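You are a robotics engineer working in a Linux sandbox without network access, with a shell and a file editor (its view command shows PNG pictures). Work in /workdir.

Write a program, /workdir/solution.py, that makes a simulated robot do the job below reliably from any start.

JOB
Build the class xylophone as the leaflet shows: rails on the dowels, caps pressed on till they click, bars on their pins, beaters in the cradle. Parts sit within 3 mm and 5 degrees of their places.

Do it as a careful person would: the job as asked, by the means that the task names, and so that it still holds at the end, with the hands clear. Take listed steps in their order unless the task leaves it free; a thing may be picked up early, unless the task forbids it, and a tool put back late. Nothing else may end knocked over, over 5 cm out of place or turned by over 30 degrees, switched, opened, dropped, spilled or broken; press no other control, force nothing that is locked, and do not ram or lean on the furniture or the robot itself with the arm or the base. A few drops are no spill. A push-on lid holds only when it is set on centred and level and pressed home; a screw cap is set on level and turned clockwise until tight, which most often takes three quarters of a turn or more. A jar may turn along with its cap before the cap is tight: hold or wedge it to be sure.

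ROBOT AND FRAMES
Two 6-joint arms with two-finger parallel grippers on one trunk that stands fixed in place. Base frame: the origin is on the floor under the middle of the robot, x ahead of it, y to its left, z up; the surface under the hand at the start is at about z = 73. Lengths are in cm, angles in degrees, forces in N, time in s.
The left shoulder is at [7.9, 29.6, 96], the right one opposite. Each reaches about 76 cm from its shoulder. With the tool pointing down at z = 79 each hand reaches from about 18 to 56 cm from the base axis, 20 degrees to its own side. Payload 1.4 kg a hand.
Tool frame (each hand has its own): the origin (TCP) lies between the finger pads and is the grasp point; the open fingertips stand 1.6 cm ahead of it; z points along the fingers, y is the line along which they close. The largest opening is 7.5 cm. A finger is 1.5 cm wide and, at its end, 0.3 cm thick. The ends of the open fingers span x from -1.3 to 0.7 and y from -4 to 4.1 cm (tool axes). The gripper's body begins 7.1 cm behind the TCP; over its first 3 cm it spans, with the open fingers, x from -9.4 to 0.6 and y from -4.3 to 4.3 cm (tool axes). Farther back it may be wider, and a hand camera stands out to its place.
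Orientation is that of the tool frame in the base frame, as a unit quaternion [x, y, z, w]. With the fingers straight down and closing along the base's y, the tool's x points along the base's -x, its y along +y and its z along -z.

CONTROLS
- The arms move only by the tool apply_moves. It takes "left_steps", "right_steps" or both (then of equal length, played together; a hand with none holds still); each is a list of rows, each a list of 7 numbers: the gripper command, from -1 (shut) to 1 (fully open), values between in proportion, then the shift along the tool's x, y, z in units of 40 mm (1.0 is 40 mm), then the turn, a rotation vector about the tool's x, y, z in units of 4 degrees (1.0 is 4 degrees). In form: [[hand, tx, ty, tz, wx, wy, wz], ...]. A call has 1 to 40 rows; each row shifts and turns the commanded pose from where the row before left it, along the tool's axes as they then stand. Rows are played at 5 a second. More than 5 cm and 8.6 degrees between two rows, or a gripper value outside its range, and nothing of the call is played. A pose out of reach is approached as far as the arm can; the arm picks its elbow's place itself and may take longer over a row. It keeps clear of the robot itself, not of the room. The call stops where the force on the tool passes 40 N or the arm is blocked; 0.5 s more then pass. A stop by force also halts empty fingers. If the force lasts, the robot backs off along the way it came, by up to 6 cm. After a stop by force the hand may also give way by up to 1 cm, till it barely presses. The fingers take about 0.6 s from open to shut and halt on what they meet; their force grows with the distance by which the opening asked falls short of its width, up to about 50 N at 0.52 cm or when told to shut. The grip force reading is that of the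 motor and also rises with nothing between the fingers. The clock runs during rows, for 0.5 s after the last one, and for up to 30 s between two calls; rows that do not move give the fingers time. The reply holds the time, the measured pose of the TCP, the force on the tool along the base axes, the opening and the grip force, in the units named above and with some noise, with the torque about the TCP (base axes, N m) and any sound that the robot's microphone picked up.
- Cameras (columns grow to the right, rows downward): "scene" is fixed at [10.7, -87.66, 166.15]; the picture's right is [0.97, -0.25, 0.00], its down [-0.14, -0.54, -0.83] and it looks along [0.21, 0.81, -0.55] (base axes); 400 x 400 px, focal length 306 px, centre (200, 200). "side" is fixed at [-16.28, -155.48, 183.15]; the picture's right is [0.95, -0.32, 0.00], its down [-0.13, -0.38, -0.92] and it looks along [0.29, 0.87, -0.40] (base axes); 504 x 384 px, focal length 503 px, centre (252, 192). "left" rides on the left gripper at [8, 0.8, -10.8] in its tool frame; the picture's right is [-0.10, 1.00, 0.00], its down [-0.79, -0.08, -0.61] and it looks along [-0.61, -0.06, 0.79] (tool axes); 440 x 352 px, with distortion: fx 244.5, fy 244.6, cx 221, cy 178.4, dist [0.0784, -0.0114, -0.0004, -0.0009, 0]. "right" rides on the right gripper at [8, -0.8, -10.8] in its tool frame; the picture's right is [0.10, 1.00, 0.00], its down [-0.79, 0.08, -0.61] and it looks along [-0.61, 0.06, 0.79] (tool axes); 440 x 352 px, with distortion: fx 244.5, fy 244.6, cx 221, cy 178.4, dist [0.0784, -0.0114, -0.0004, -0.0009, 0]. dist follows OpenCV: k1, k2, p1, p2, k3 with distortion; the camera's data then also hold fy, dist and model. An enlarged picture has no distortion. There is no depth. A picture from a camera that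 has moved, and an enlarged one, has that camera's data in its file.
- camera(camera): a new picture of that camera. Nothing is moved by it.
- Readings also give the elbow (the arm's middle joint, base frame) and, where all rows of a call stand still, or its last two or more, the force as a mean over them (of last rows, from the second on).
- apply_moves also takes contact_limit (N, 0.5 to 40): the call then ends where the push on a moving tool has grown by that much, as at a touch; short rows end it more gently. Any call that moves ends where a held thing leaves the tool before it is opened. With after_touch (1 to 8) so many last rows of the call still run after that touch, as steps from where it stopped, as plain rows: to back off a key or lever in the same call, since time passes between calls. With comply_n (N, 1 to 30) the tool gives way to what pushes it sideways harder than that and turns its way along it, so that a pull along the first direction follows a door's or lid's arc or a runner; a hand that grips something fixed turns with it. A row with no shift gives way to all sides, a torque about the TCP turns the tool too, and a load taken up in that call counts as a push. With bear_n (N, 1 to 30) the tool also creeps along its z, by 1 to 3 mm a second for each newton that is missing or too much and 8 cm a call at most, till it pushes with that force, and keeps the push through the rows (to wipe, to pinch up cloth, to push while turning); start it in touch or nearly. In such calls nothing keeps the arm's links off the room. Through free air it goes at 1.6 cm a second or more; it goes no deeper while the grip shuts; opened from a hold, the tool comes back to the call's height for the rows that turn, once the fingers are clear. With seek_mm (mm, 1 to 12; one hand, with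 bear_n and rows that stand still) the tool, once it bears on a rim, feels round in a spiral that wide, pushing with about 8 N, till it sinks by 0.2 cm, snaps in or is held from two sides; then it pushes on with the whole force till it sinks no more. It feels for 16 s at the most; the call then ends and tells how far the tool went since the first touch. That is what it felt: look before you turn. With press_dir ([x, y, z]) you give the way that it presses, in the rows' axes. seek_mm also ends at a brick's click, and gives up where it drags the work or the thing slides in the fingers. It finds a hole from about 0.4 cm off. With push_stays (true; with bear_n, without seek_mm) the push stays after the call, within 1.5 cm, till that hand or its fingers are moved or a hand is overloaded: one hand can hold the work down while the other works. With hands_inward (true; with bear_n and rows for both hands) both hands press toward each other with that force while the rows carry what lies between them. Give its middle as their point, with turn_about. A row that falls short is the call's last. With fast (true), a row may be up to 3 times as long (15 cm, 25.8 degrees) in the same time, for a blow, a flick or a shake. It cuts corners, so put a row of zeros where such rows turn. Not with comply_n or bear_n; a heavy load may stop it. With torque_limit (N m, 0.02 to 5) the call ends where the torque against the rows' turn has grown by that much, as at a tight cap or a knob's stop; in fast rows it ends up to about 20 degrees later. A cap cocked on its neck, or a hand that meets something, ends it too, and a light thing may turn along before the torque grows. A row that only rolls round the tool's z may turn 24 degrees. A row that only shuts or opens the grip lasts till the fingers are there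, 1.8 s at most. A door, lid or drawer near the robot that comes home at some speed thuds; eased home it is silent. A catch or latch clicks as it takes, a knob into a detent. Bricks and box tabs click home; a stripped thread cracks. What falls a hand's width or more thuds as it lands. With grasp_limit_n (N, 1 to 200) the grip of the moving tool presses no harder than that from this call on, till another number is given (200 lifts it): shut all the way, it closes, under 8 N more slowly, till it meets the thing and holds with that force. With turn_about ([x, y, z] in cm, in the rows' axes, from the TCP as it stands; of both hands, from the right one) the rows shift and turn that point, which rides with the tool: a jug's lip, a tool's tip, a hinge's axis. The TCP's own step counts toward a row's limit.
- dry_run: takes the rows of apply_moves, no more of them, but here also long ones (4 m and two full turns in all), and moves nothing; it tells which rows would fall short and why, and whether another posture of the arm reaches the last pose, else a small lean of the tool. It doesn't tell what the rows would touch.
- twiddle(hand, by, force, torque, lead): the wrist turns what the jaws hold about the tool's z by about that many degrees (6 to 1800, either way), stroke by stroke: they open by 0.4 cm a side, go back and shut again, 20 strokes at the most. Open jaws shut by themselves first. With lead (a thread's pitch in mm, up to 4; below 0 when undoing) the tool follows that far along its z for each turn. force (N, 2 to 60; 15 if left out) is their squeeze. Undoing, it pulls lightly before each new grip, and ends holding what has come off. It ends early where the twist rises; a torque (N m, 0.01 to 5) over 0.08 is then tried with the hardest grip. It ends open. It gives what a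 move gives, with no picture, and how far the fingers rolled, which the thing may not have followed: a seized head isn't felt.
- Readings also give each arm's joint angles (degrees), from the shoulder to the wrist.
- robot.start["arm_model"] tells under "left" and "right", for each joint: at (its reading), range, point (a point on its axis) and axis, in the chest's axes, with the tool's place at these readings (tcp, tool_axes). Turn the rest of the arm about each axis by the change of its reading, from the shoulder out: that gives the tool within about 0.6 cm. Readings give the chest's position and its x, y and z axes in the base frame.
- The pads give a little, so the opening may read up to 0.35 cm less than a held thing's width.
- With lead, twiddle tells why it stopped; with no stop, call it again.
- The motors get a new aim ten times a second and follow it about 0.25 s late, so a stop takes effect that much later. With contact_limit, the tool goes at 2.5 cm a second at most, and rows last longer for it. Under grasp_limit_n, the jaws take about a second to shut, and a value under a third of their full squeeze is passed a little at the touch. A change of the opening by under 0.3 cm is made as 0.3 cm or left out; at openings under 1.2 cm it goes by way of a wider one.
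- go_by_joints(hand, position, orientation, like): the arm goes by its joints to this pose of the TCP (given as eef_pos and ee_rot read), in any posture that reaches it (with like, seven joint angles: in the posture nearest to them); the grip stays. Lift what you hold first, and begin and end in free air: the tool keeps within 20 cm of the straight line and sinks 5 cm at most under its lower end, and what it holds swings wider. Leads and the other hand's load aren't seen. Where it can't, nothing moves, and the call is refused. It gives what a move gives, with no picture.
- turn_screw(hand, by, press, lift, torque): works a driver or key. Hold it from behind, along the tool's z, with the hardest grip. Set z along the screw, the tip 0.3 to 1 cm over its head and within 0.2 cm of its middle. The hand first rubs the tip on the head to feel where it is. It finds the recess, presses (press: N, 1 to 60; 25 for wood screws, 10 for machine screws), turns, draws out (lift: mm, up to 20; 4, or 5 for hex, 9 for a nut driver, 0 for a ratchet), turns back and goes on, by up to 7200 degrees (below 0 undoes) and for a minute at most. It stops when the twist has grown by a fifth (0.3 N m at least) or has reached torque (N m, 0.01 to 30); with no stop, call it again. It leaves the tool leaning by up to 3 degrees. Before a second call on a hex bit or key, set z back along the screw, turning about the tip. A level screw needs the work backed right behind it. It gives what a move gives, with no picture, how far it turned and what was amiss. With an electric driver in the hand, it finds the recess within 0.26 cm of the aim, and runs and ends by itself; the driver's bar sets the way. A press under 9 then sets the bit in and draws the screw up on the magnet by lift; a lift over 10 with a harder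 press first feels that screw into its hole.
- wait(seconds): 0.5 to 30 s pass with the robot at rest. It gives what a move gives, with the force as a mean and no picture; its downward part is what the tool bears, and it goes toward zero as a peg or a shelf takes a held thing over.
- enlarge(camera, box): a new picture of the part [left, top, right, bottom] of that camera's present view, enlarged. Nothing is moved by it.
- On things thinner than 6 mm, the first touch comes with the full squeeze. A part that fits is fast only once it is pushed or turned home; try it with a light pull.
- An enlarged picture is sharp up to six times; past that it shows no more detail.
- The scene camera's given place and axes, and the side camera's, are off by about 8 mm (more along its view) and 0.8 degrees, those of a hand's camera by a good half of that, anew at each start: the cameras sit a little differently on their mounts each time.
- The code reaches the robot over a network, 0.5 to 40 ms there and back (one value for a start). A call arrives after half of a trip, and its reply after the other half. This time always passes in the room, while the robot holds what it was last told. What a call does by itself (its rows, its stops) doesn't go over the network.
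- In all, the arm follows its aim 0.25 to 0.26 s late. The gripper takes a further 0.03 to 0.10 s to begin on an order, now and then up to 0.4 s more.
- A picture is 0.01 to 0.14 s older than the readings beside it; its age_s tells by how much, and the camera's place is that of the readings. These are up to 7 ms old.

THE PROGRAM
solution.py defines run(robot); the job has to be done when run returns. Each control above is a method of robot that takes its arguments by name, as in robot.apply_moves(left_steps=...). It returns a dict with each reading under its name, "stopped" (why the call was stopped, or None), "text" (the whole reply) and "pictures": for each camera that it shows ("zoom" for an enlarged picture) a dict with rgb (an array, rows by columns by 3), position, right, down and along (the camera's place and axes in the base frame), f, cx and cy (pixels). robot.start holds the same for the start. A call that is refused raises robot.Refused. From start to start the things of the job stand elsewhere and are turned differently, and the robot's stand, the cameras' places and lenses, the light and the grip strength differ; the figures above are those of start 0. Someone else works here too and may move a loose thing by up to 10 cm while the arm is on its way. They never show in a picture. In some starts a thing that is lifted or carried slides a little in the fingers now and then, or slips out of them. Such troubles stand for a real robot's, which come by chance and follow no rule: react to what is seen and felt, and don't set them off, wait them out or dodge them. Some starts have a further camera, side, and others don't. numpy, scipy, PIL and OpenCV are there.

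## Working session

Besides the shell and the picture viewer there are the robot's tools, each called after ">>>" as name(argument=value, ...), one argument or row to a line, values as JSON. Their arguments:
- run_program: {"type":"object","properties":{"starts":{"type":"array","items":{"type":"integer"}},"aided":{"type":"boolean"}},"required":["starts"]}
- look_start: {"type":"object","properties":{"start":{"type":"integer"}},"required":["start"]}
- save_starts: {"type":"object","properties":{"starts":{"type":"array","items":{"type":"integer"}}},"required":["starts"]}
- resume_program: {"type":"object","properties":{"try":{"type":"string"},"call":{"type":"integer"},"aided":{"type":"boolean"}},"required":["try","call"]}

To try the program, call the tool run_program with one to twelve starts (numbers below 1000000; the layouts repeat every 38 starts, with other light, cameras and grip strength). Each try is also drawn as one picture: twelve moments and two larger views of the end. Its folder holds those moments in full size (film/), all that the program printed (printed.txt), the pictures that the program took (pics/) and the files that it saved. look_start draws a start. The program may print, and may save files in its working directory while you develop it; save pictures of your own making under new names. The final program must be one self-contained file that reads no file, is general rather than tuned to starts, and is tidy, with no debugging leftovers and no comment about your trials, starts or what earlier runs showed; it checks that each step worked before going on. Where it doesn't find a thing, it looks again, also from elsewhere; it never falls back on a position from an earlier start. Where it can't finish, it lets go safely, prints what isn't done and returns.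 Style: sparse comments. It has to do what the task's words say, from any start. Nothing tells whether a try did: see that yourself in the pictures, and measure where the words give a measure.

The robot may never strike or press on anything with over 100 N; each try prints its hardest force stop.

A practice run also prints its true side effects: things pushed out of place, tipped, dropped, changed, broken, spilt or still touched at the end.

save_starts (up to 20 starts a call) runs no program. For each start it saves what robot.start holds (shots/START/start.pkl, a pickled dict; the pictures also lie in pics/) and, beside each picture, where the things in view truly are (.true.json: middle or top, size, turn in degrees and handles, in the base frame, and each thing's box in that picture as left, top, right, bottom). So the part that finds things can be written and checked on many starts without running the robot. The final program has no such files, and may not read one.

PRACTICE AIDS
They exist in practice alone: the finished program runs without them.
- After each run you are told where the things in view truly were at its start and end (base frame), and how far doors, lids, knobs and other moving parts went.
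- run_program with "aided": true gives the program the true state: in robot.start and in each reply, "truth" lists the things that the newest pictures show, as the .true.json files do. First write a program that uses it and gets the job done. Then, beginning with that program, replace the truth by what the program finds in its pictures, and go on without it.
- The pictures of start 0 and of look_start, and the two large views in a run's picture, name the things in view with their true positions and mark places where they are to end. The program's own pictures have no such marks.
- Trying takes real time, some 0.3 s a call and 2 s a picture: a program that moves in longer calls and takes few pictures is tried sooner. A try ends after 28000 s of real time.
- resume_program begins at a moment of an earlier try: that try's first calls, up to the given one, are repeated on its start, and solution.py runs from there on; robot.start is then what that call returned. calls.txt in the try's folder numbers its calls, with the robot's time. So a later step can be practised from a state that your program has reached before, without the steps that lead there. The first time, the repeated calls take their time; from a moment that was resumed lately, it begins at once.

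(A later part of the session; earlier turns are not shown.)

View /workdir/tmp/a.png

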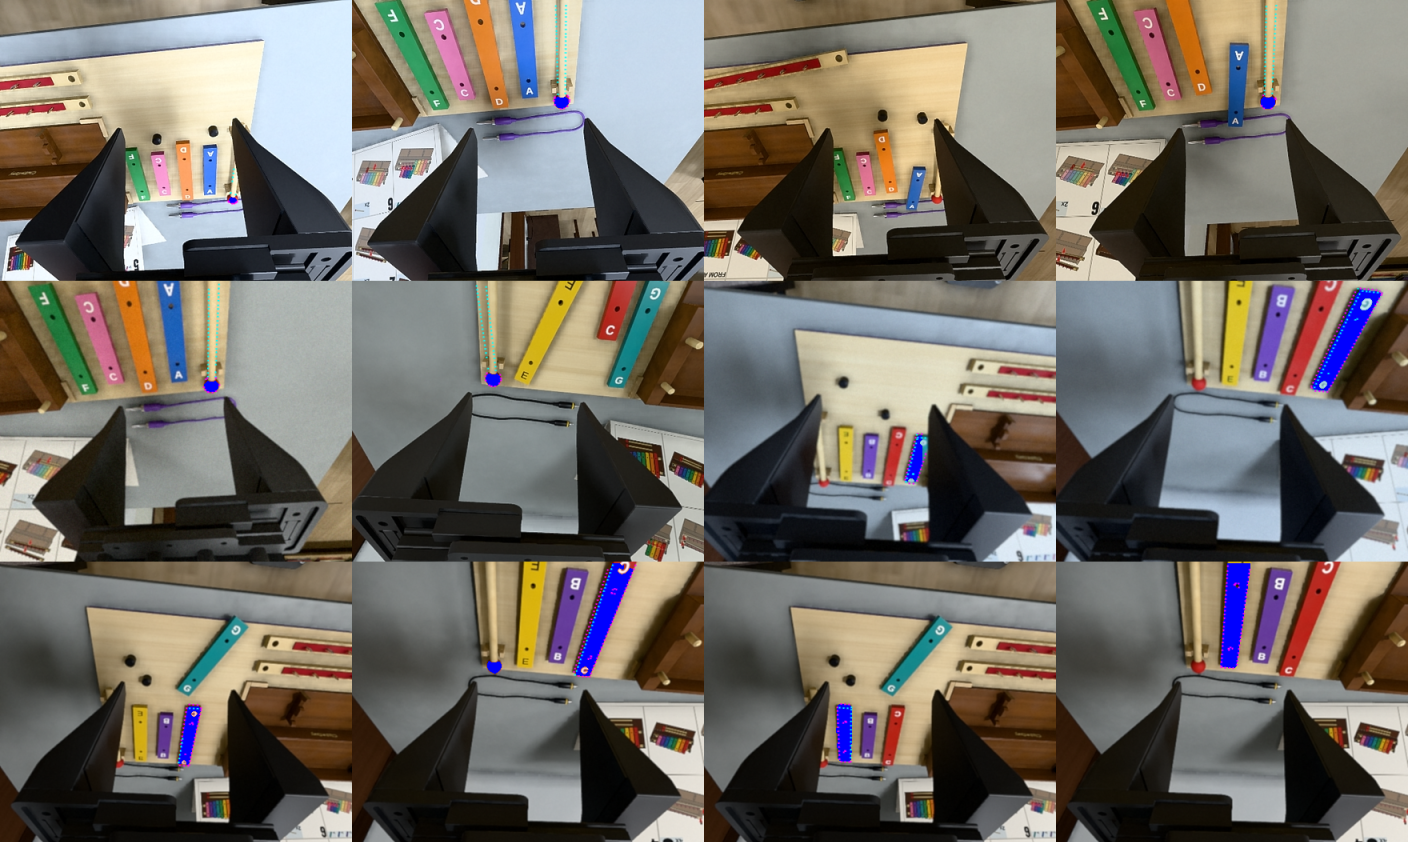

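```bash
cd /workdir; wc -l src/*.py dev/*.py | head -80; cat src/b_model.py src/c_vision.py
```

```text
   153 src/a_kin.py
   133 src/b_model.py
   281 src/c_vision.py
   252 src/d_arm.py
   259 src/e_kit.py
   133 src/f_plan.py
   232 src/g_eyes.py
   255 src/h_job.py
    37 dev/base0.py
    46 dev/base1.py
     5 dev/build.py
   104 dev/dbg.py
    28 dev/drop.py
    26 dev/drop0.py
    31 dev/drops.py
    45 dev/e.py
     4 dev/ed.py
    49 dev/fake.py
    27 dev/geom.py
    38 dev/kin.py
     7 dev/load.py
    92 dev/mock.py
    15 dev/mont.py
     6 dev/pic.py
    15 dev/plot.py
    13 dev/rep.py
    48 dev/replay.py
    10 dev/sv.py
    18 dev/t1.py
     2 dev/t10.py
    29 dev/t11.py
     9 dev/t12.py
    62 dev/t13.py
    13 dev/t14.py
    38 dev/t15.py
    26 dev/t16.py
    16 dev/t17.py
    37 dev/t18.py
    14 dev/t19.py
     6 dev/t2.py
    20 dev/t20.py
    12 dev/t21.py
    19 dev/t22.py
    22 dev/t23.py
    18 dev/t24.py
    16 dev/t25.py
    13 dev/t26.py
    11 dev/t27.py
    14 dev/t28.py
    11 dev/t29.py
    27 dev/t3.py
    13 dev/t30.py
     7 dev/t31.py
    12 dev/t32.py
    21 dev/t33.py
    16 dev/t34.py
     5 dev/t4.py
     8 dev/t40.py
    13 dev/t41.py
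     7 dev/t42.py
     7 dev/t43.py
    32 dev/t44.py
    16 dev/t45.py
    19 dev/t46.py
    26 dev/t47.py
    15 dev/t48.py
    22 dev/t5.py
    35 dev/t6.py
    56 dev/t7.py
    19 dev/t8.py
    18 dev/t9.py
    19 dev/truth.py
    21 dev/util.py
    27 dev/views.py
    13 dev/x1.py
    24 dev/x2.py
    21 dev/x3.py
    16 dev/x4.py
    22 dev/x5.py
    16 dev/x6.py


# ---------------------------------------------------------------- the kit's shapes
# Each part's origin is the middle of its underside. The box's x runs from its cradle to its far wall.

BARS = ("red", "orange", "yellow", "green", "teal", "blue", "purple", "pink")
COLOURS = dict(
    wood=(228, 203, 152), box=(94, 56, 17), table=(152, 157, 152), felt=(161, 25, 29), brass=(175, 135, 80),
    black=(33, 28, 19), red=(200, 42, 27), orange=(248, 140, 40), yellow=(220, 180, 17), green=(52, 168, 84),
    teal=(22, 148, 144), blue=(42, 108, 205), purple=(102, 58, 156), pink=(250, 135, 178), hand=(38, 30, 17),
    paper=(200, 200, 195))
# The range of hue, and the least saturation and brightness.
HUES = dict(red=(-12, 14, 0.55, 0.3), orange=(18, 35, 0.45, 0.7), yellow=(42, 58, 0.55, 0.5),
            green=(105, 155, 0.3, 0.25), teal=(162, 198, 0.35, 0.25), blue=(203, 240, 0.3, 0.25),
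            purple=(250, 295, 0.3, 0.25), pink=(315, 350, 0.15, 0.5), wood=(25, 55, 0.2, 0.55))


class Solid:
    """A convex solid: its planes, and points along its edges with the two faces that meet there."""

    def __init__(self, corners, colour, shade=1.0):
        corners = np.asarray(corners, float)
        hull = ConvexHull(corners)
        _, first, face = np.unique(hull.equations.round(4) + 0.0, axis=0, return_index=True, return_inverse=True)
        self.planes, face = hull.equations[first], face.ravel()
        self.corners, self.colour, self.rgb = corners, colour, shade * np.array(COLOURS[colour], float)
        self.low, self.high = corners.min(0), corners.max(0)
        self.middle = (self.low + self.high) / 2
        self.radius = np.linalg.norm(corners - self.middle, axis=1).max()
        rows = []
        for i, k in itertools.product(range(len(face)), range(3)):
            j = hull.neighbors[i, k]
            if j > i and face[j] != face[i]:
                a, b = corners[np.delete(hull.simplices[i], k)]
                length = np.linalg.norm(b - a)
                n = int(np.ceil(length / 0.12))
                along = a + (np.arange(n)[:, None] + 0.5) / n * (b - a)
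                rest = np.r_[(b - a) / n, self.planes[face[i], :3], self.planes[face[j], :3]]
                rows.append(np.c_[along, np.tile(rest, (n, 1))])
        self.edges = np.vstack(rows).reshape(-1, 4, 3)


def block(xs, ys, zs, colour):
    return Solid(list(itertools.product(xs, ys, zs)), colour)


def turned(x, y, profile, colour, shade=1.0, sides=16):
    """A solid of revolution about an upright axis; profile lists (radius, z)."""
    a = np.arange(sides) * 2 * np.pi / sides
    return Solid(np.vstack([np.c_[x + r * np.cos(a), y + r * np.sin(a), z + 0 * a] for r, z in profile]), colour, shade)


def hole(x, y, z, radius, colour):
    return turned(x, y, [(radius, z - 0.01), (radius, z + 0.004)], colour, 0.35)


def lengthwise(profile, colour):
    return Solid(turned(0, 0, profile, colour).corners[:, [2, 0, 1]], colour)


WALL_TOP, DOWEL_TOP, RAIL_TOP, FELT_TOP, PIN_TOP, BAR_TOP, CAP_TOP = 4.0, 6.2, 1.15, 1.42, 3.07, 1.1, 1.6
BOARD_THICKNESS, BAR_PITCH, PIN_PITCH, RAIL_HOLE, MIDDLE = 1.2, 3.2, 3.21, 15.72, 4.24
DOWELS = [(MIDDLE + row * (4.015 + end * 0.972), end * 15.695) for row in (1, -1) for end in (1, -1)]
NOTCHES, CRADLE_AXIS, REST_Y, REST_AXIS = (-5.98, -9.18), 2.65, 40.2, 1.9
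PLATE = block((-15, 17.2), (-48, 48), (83, 86.5), "hand")


def box_shape():
    solids = [block((-10.8, 10.8), (-16.75, 16.75), (0, 0.75), "box")]
    solids += [block(xs, (-14.7, 14.7), (0.75, WALL_TOP), "box") for xs in ((-2.35, -1.85), (10.3, 10.8))]
    solids += [turned(x, y, [(0.4, WALL_TOP), (0.4, 6.0), (0.27, DOWEL_TOP)], "wood") for x, y in DOWELS]
    for end in (1, -1):
        solids.append(block((-2.35, 10.8), (14.7 * end, 16.75 * end), (0.75, WALL_TOP), "box"))
        ys = (7.1 * end, 7.9 * end)
        solids.append(block((-10.68, -4.48), ys, (0.75, 2.1), "box"))
        for a, b, c, d in ((-10.68, -10.68, -10.08, -9.88), (-8.48, -8.28, -6.88, -6.68), (-5.28, -5.08, -4.48, -4.48)):
            profile = ((a, 2.1), (a, 2.7), (b, 3.1), (c, 3.1), (d, 2.7), (d, 2.1))
            solids.append(Solid([(x, y, z) for x, z in profile for y in ys], "box"))
    return solids


def board_shape():
    solids = [block((-20.8, 12.2), (-42.5, 42.5), (-BOARD_THICKNESS, 0), "wood")]
    for i, j in itertools.product((1, -1), repeat=2):
        solids += [block((7.1 * i, 7.9 * i), (y * j, (y + 0.6) * j), (0, 2.4), "wood") for y in (38.9, 40.9)]
        solids.append(block((7.1 * i, 7.9 * i), (39.5 * j, 40.9 * j), (0, 1.35), "wood"))
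    return solids


def rail_shape():
    solids = [block((-16.75, 16.75), (-0.9, 0.9), (0, RAIL_TOP), "wood"),
              block((-12.98, 12.98), (-0.57, 0.57), (RAIL_TOP, FELT_TOP), "felt")]
    solids += [hole(end * RAIL_HOLE, 0, RAIL_TOP, 0.47, "wood") for end in (1, -1)]
    pin = [(0.19, FELT_TOP), (0.19, 2.75), (0.1, PIN_TOP)]
    return solids + [turned((i - 3.5) * PIN_PITCH, 0, pin, "brass", sides=12) for i in range(8)]


def bar_length(i):
    return 17 - 5 * i / 7


def bar_shape(i):
    half = bar_length(i) / 2
    return [block((-half, half), (-1.24, 1.24), (0, BAR_TOP), BARS[i])] + [
        hole(end * 0.553 * half, 0, z, 0.3, BARS[i]) for end in (1, -1) for z in (BAR_TOP, 0.006)]


def cap_shape():
    return [turned(0, 0, [(0.78, 0), (0.78, 1.28), (0.52, CAP_TOP)], "black", sides=24), hole(0, 0, 0.006, 0.4, "black")]


def beater_shape():
    ball = [(1.2 * np.sin(a), 9.9 - 1.2 * np.cos(a)) for a in np.linspace(0.3, np.pi - 0.15, 10)]
    return [lengthwise([(0.55, -9.4), (0.55, 9.0)], "wood"), lengthwise(ball, "red")]


def fingertips(gap):
    """The two finger ends, in the tool's axes."""
    corners = np.array([(0.58, 0, 1.6), (0.58, 0.27, 1.6), (-0.62, 0, 1.6), (-0.62, 0.1, 1.6),
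                        (0.56, 0, -1.1), (0.56, 0.77, -1.1), (-2.65, 0, -1.1), (-2.65, 0.1, -1.1)])
    return [Solid((corners + (0, gap / 2, 0)) * (1, side, 1), "black") for side in (1, -1)]


@functools.lru_cache
def hand_shade(gap, tips=True):
    """What the hand hides from its camera, with a margin."""
    solids = [block((-9.4, 1.0), (-7, 7), (-12, -5.4), "hand")]
    for side in (1, -1):
        sections = [(-1.0, 0.65, -2.7, 0.87), (-7.0, 0.85, -7.0, 3.5)]
        for a, b in ([(1.7, 0.68, -0.72, 0.37), sections[0]], sections)[not tips:]:
            solids.append(Solid([(x, side * (gap / 2 + y), z) for z, near, far, thick in (a, b)
                                 for x in (near, far) for y in (-0.08, thick)], "hand"))
    return solids


# ---------------------------------------------------------------- matching shapes to pictures

def tone(rgb):
    """Brightness and two colour ratios as logarithms: their steps across an edge don't depend on the light."""
    r, g, b = np.moveaxis(np.log(np.asarray(rgb, np.float32) + 14), -1, 0)
    return np.stack([0.25 * (r + g) + 0.12 * b, r - g, 0.7 * (g - b)], -1)


class Picture:
    def __init__(self, data):
        self.rgb, self.f = data["rgb"], data["f"]
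        self.centre = np.array([data["cx"], data["cy"]]) - 0.5
        self.size = np.array(self.rgb.shape[1::-1])
        self.read = pose(data["position"], np.array([data["right"], data["down"], data["along"]]).T)
        self.tones = tone(self.rgb)

    def project(self, P):
        """Pixels of points given in the camera's axes."""
        return self.f * P[..., :2] / np.maximum(P[..., 2:], 1e-3) + self.centre

    def rays(self, uv):
        xy = (uv - self.centre) / self.f
        return unit(np.concatenate([xy, np.ones_like(xy[..., :1])], -1))

    def inside(self, uv, margin=0):
        return ((uv >= margin) & (uv <= self.size - 1 - margin)).all(-1)


def sample(image, uv):
    uv = uv.astype(np.float32)
    return cv2.remap(image, uv[..., 0], uv[..., 1], cv2.INTER_LINEAR, borderMode=cv2.BORDER_REPLICATE)


def cast(scene, rays):
    """Where rays from the origin first meet the scene, a list of (solids, pose): distances and the solids' numbers."""
    depth, which, k = np.full(len(rays), np.inf), np.full(len(rays), -1), 0
    for solids, T in scene:
        origin, d = inv(T)[:3, 3], rays @ T[:3, :3]
        for s in solids:
            c = s.middle - origin
            near = np.flatnonzero((d @ c) ** 2 > c @ c - s.radius ** 2)
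            if len(near):
                slope, height = d[near] @ s.planes[:, :3].T, s.planes[:, :3] @ origin + s.planes[:, 3]
                t = -height / np.where(np.abs(slope) < 1e-9, 1e-9, slope)
                enter = np.where(slope < -1e-9, t, -np.inf).max(1)
                hit = (enter > 0) & (enter < np.where(slope < -1e-9, np.inf, t).min(1)) & (enter < depth[near])
                depth[near[hit]], which[near[hit]] = enter[hit], k
            k += 1
    return depth, which


def outline(pic, group, others, spacing):
    """Visible edge points of the group (poses in the camera's axes), with normals and the tone step expected there.

    The step is zero on faint edges, which only the shading shows.
    """
    rows = []
    for solids, T in group:
        E = np.vstack([s.edges for s in solids]) @ T[:3, :3].T
        rows.append(E + np.outer([1, 0, 0, 0], T[:3, 3]))
    E = np.vstack(rows)
    facing = np.einsum("nij,nj->ni", E[:, 2:], unit(E[:, 0]))
    sharp = (E[:, 2] * E[:, 3]).sum(1) < 0.5
    crease = sharp & (facing < -0.15).all(1)
    uv = pic.project(E[:, 0])
    keep = (facing < 0).any(1) & (sharp | (facing >= 0).any(1))
    keep &= (E[:, 0, 2] > 2) & pic.inside(uv, 4)
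    E, uv, crease = E[keep], uv[keep], crease[keep]
    along = pic.project(E[:, 0] + E[:, 1]) - uv
    length = np.linalg.norm(along, axis=1)
    keep = np.diff(np.floor(np.cumsum(np.minimum(length, spacing)) / spacing), prepend=0) > 0
    P, uv, crease, normal = E[keep, 0], uv[keep], crease[keep], unit(along[keep]) @ [[0, 1], [-1, 0]]
    scene = group + others
    solids = [s for body, _ in scene for s in body]
    depth, which = (a.reshape(2, -1) for a in cast(scene, pic.rays(np.vstack([uv + 0.4 * normal, uv - 0.4 * normal]))))
    depth = np.minimum(depth, 1e3)
    tones = tone([s.rgb for s in solids] + [COLOURS["table"]])
    hand = np.array([s.colour == "hand" for s in solids] + [False])
    step = tones[which[0]] - tones[which[1]]
    clear = np.linalg.norm(step, axis=1) > 0.3
    keep = (np.abs(depth.min(0) - np.linalg.norm(P, axis=1)) < 0.1 + 3 * P[:, 2] / pic.f) & ~hand[which].any(0)
    keep &= (which < sum(len(body) for body, _ in group)).any(0)
    keep &= clear | (np.abs(depth[0] - depth[1]) > 0.6) | (crease & (which[0] == which[1]))
    return P[keep], normal[keep], (step * clear[:, None])[keep]


def edge_steps(image, uv, normal, reach, stride):
    """The image's change across each edge point, at offsets along its normal."""
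    offsets = np.arange(-reach - 1, reach + 2) * stride
    image = cv2.GaussianBlur(image.astype(np.float32), (0, 0), 0.8 * stride)
    line = uv[:, None] + normal[:, None] * offsets[:, None]
    side = normal[:, None] @ [[0, 1], [-1, 0]] * 1.2 * stride
    profile = (sample(image, line - side) + sample(image, line) + sample(image, line + side)) / 3
    return profile[:, 2:] - profile[:, :-2]


def edge_scores(pic, uv, normal, step, reach, stride):
    """How well the picture shows the expected step, at offsets along each normal."""
    seen = edge_steps(pic.tones, uv, normal, reach, stride)
    size, expected = np.linalg.norm(seen, axis=-1), np.linalg.norm(step, axis=1)[:, None]
    good = np.einsum("nkc,nc->nk", seen, unit(step))
    odd = np.sqrt(np.maximum(size ** 2 - good ** 2, 0))
    return np.where(expected > 0, np.maximum(good - 0.4 * odd, 0) / (0.2 + 0.35 * expected), 0.35 * np.tanh(size / 0.13))


def edge_places(pic, uv, normal, reach, stride):
    """For each offset, where the steepest change of colour next to it lies, to a fraction of a step."""
    size = np.linalg.norm(edge_steps(pic.rgb, uv, normal, reach + 2, stride), axis=-1)
    a, b, c = size[:, :-2], size[:, 1:-1], size[:, 2:]
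    exact = np.arange(-reach - 1, reach + 2) + np.clip(0.5 * (a - c) / np.minimum(a - 2 * b + c, -1e-6), -0.6, 0.6)
    best = np.argmax([b[:, :-2], b[:, 1:-1], b[:, 2:]], 0) + np.arange(2 * reach + 1)
    return np.take_along_axis(exact, best, 1)


def lever(pic, P, normal, R, pivot):
    """Pixels along the normals per shift and turn about the pivot; R and pivot as the camera sees them."""
    g = np.c_[normal, -(normal * P[:, :2]).sum(1) / P[:, 2]] * (pic.f / P[:, 2:])
    return np.c_[g @ R, np.cross(P - pivot, g) @ R]


def nearest_edges(scores, places, expected, width):
    """Offset and score of the best peak near the expected offset, all in steps."""
    inner, places = scores[:, 1:-1], places[:, 1:-1]
    peaks = np.minimum(inner, 0.8) * (inner >= scores[:, :-2]) * (inner > scores[:, 2:])
    best = np.arange(len(peaks)), (peaks / (1 + ((places - expected[:, None]) / width) ** 2)).argmax(1)
    return places[best], peaks[best]


class Match:
    """Moves a group of bodies rigidly about a pivot till its edges lie on those in the pictures.

    shift is the result, as for nudged; info is what the pictures alone tell about it;
    share is the part of the expected edge that was seen, and count the number of points on it.
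    """

    def __init__(self, pics, camera, group, others, pivot, cov, carried=()):
        self.pics, self.view, self.group, self.others = pics, inv(camera), group, others
        self.pivot, self.carried = pose(pivot), carried
        self.shift, self.info, self.share, self.count = np.zeros(6), np.zeros((6, 6)), 0.0, 0
        self.cov = cov
        if self.search():
            for reach, stride in ((8, 2), (7, 1), (5, 1)):
                self.refine(reach, stride)

    def moved(self, T):
        return nudged(self.pivot, self.shift) @ inv(self.pivot) @ T

    def edges(self, spacing):
        group = [(s, self.view @ self.moved(T)) for s, T in self.group]
        others = [(s, self.view @ T) for s, T in self.others]
        others += [(s, self.view @ self.moved(T)) for s, T in self.carried]
        pivot = apply(self.view, self.pivot[:3, 3] + self.shift[:3])
        for pic in self.pics:
            P, normal, step = outline(pic, group, others, spacing)
            if len(P):
                yield pic, P, normal, step, lever(pic, P, normal, self.view[:3, :3], pivot)

    def search(self):
        """Draws shifts from the prior, in narrowing rounds, and keeps the one that most edges agree with."""
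        tables, levers, reach = [], [], 30
        for pic, P, normal, step, J in self.edges(7):
            spread = np.sqrt(np.einsum("ni,ij,nj->n", J, self.cov, J))
            stride = np.clip(3 * np.percentile(spread, 80) / reach, 1, 6)
            tables.append(np.minimum(edge_scores(pic, pic.project(P), normal, step, reach, stride), 0.7))
            levers.append(J / stride)
        if sum(map(len, tables)) < 8:
            return False
        thin = slice(None, None, 1 + sum(map(len, tables)) // 400)
        table, J = np.vstack(tables)[thin], np.vstack(levers)[thin]
        rng, root, rows = np.random.default_rng(0), np.linalg.cholesky(self.cov), np.arange(len(table))
        A, draws = (J @ root).astype(np.float32), rng.normal(size=(3000, 6))
        for size, blur in ((0.35, 3.0), (0.18, 2.0), (0.09, 1.2), (0.04, 0.8), (0, 0.6)):
            soft = ndimage.gaussian_filter1d(ndimage.maximum_filter1d(table, 1 + 2 * int(blur), axis=1), blur, axis=1)
            soft[:, [0, -1]] = 0.05
            at = np.clip(np.rint(draws.astype(np.float32) @ A.T).astype(int) + reach, 0, 2 * reach)
            best = draws[np.argsort(0.002 * (draws ** 2).sum(1) - soft[rows, at].mean(1))[:20]]
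            draws = np.vstack([best, np.repeat(best, 50, 0) + size * rng.normal(size=(1000, 6))])
        self.shift = root @ best[0]
        return True

    def refine(self, reach, stride):
        found = list(self.edges(4))
        if not found:
            self.info, self.share, self.count = np.zeros((6, 6)), 0.0, 0
            return
        scores = np.vstack([edge_scores(pic, pic.project(P), n, step, reach, stride) for pic, P, n, step, _ in found])
        places = np.vstack([edge_places(pic, pic.project(P), n, reach, stride) for pic, P, n, *_ in found])
        J = np.vstack([f[4] for f in found]) / stride
        blur = np.concatenate([np.hypot(0.6 * stride, 0.012 * pic.f / P[:, 2]) for pic, P, *_ in found]) / stride
        prior, d = np.linalg.inv(self.cov), np.zeros(6)
        for width in (4, 3, 2, 1.5, 1.5, 1.2):
            at, score = nearest_edges(scores, places, J @ d, width * blur[:, None] + 1)
            miss = (at - J @ d) / blur
            weight = np.clip(score / 0.4 - 0.25, 0, 1) / (1 + (miss / width) ** 2) ** 2 / blur ** 2 / 4
            self.info = J.T @ (weight[:, None] * J)
            d = np.linalg.solve(self.info + prior, J.T @ (weight * at) - prior @ self.shift)
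        self.shift = np.r_[self.shift[:3] + d[:3], rotvec(rot(d[3:]) @ rot(self.shift[3:]))]
        seen = (score > 0.15) & (np.abs(miss) < 2)
        worth = np.where(np.concatenate([f[3].any(1) for f in found]), 1, 0.3)
        self.share, self.count = seen @ worth / worth.sum(), seen @ worth


def render(pic, camera, scene):
    """For each pixel, coarsely, the name of the colour that the scene shows there and that surface's height."""
    v, u = np.mgrid[1.5:pic.size[1]:4, 1.5:pic.size[0]:4]
    rays = pic.rays(np.c_[u.ravel(), v.ravel()])
    depth, which = cast([(solids, inv(camera) @ T) for solids, T in scene], rays)
    names = np.array([s.colour for solids, _ in scene for s in solids] + [""])[which]
    heights = apply(camera, rays * np.minimum(depth, 1e3)[:, None])[:, 2]
    rows, columns = np.minimum(np.indices(pic.size[::-1]) // 4, np.reshape(u.shape, (2, 1, 1)) - 1)
    return [a.reshape(u.shape)[rows, columns] for a in (names, heights)]


def likeness(pic, expected, colour):
    """How much each pixel has of a colour, once the cast that shows on the expected wood or table is taken off."""
    ground = "wood" if (expected == "wood").mean() > 0.04 else "table"
    gain = COLOURS[ground] / np.maximum(np.median(pic.rgb[expected == ground], 0), 20) if ground in expected else 1
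    rgb = cv2.GaussianBlur(pic.rgb * gain, (0, 0), 0.6).astype(np.float32)
    if colour == "black":
        light = np.maximum(rgb[..., 0] - 0.3 * rgb[..., 2], 0.6 * rgb[..., 1:].max(-1)) + 14
        return 1 - light / cv2.GaussianBlur(light, (0, 0), pic.f / 25)
    hue, saturation, value = np.moveaxis(cv2.cvtColor(rgb / 255, cv2.COLOR_RGB2HSV), -1, 0)
    low, high, dullest, darkest = HUES[colour]
    return np.float32(((hue - low) % 360 < high - low) & (saturation > dullest) & (value > darkest))


def blobs(rgb, radii):
    """Where the picture is darker within the radius (given for each pixel) than nearly all around."""
    light = np.log(np.maximum(rgb[..., 0], 0.8 * rgb[..., 1:].max(-1)) + 14.0) - 0.4 * np.log(rgb[..., 2] + 14.0)
    found = np.zeros(light.shape, bool)
    for radius in 4 * 1.3 ** np.arange(9):
        soft = cv2.GaussianBlur(light, (0, 0), 0.3 * radius)
        ring = [ndimage.shift(soft, 1.7 * radius * rot(Z * a * DEG)[0, :2], order=0, mode="nearest") for a in range(0, 360, 30)]
        disc = cv2.dilate(soft, cv2.getStructuringElement(cv2.MORPH_ELLIPSE, (2 * int(0.45 * radius) + 1,) * 2))
        found |= (np.sort(ring, 0)[:4].mean(0) - disc > 0.22) & (np.abs(np.log(radii / radius)) < 0.2)
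    return found


class Contour:
    """Tells for many poses of a part at once how well its outline, and the rims of its holes, lie on edges of the picture."""

    def __init__(self, pic, camera, part, scene):
        expected, self.heights = render(pic, camera, scene)
        self.pic, self.camera, self.hand = pic, camera, expected == "hand"
        self.image, self.slopes = np.dstack([likeness(pic, expected, part.colour), pic.tones]), {}
        solids = [s for s in part.shape if s.colour != "brass"]
        owners = np.repeat(np.arange(len(solids)), [len(s.edges) for s in solids])
        thin = np.random.default_rng(0).permutation(len(owners))[:300 if part.rolls is None else 500]
        self.edges, self.mark = np.vstack([s.edges for s in solids])[thin], part.mark
        self.wooden = np.array([s.colour == "wood" for s in solids])[owners[thin]]
        self.holes = np.array([s.high[2] - s.low[2] < 0.1 for s in solids])[owners[thin]]
        self.faces = np.array([np.sign(s.middle[2] - part.mark[2]) * (s.high[2] - s.low[2] < 0.5) for s in solids])[owners[thin]]
        self.weights = np.where((np.abs(unit(self.edges[:, 1])[:, 0]) > 0.99) & (part.kind != "cap"), 0.4, 1)

    def slope(self, blur):
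        if blur not in self.slopes:
            soft = cv2.GaussianBlur(self.image, (0, 0), blur) * 2.5 * blur
            self.slopes[blur] = np.stack(np.gradient(soft, axis=(1, 0)), -1)
        return self.slopes[blur]

    def scores(self, poses, blur):
        seen = inv(self.camera) @ poses
        eyes, (points, tangents, *faces) = inv(seen)[:, :3, 3], np.moveaxis(self.edges, 1, 0)
        first, second = (eyes @ face.T > (points * face).sum(1) for face in faces)
        n, k = np.nonzero((first != second) & ((eyes[:, 2:] - points[:, 2]) * self.faces >= 0))
        P, along, out = np.einsum("kij,kej->eki", seen[n, :3, :3], np.stack([points, tangents, sum(faces)], 1)[k])
        P = P + seen[n, :3, 3]
        normal = np.cross(P, along)
        normal = normal[:, :2] * np.sign((normal * out).sum(1, keepdims=True))
        uv = self.pic.project(P)
        columns, rows = np.clip(np.rint(uv).astype(int), 0, self.pic.size - 1).T
        step = np.einsum("kcj,kj->kc", self.slope(blur)[rows, columns], unit(normal))
        faint = 0.35 * (np.tanh(np.linalg.norm(step[:, 1:], axis=1) / 0.13) - np.tanh(step[:, 1] / 0.1))
        value = np.where(self.wooden[k], faint, np.tanh(-step[:, 0] / 0.4))
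        value = np.where(self.holes[k], np.tanh(step[:, 1] / 0.2) - 0.3, value)
        covered = self.hand[rows, columns] | (self.heights[rows, columns] > apply(self.camera, P)[:, 2] + 0.8)
        value = np.where(covered | ~self.pic.inside(uv, 2), 0.35 * ~self.holes[k], value)
        length = np.linalg.norm(normal, axis=1) * self.weights[k]
        return np.bincount(n, value * length, len(poses)) / np.maximum(np.bincount(n, length * ~self.holes[k], len(poses)), 1e-6)
```

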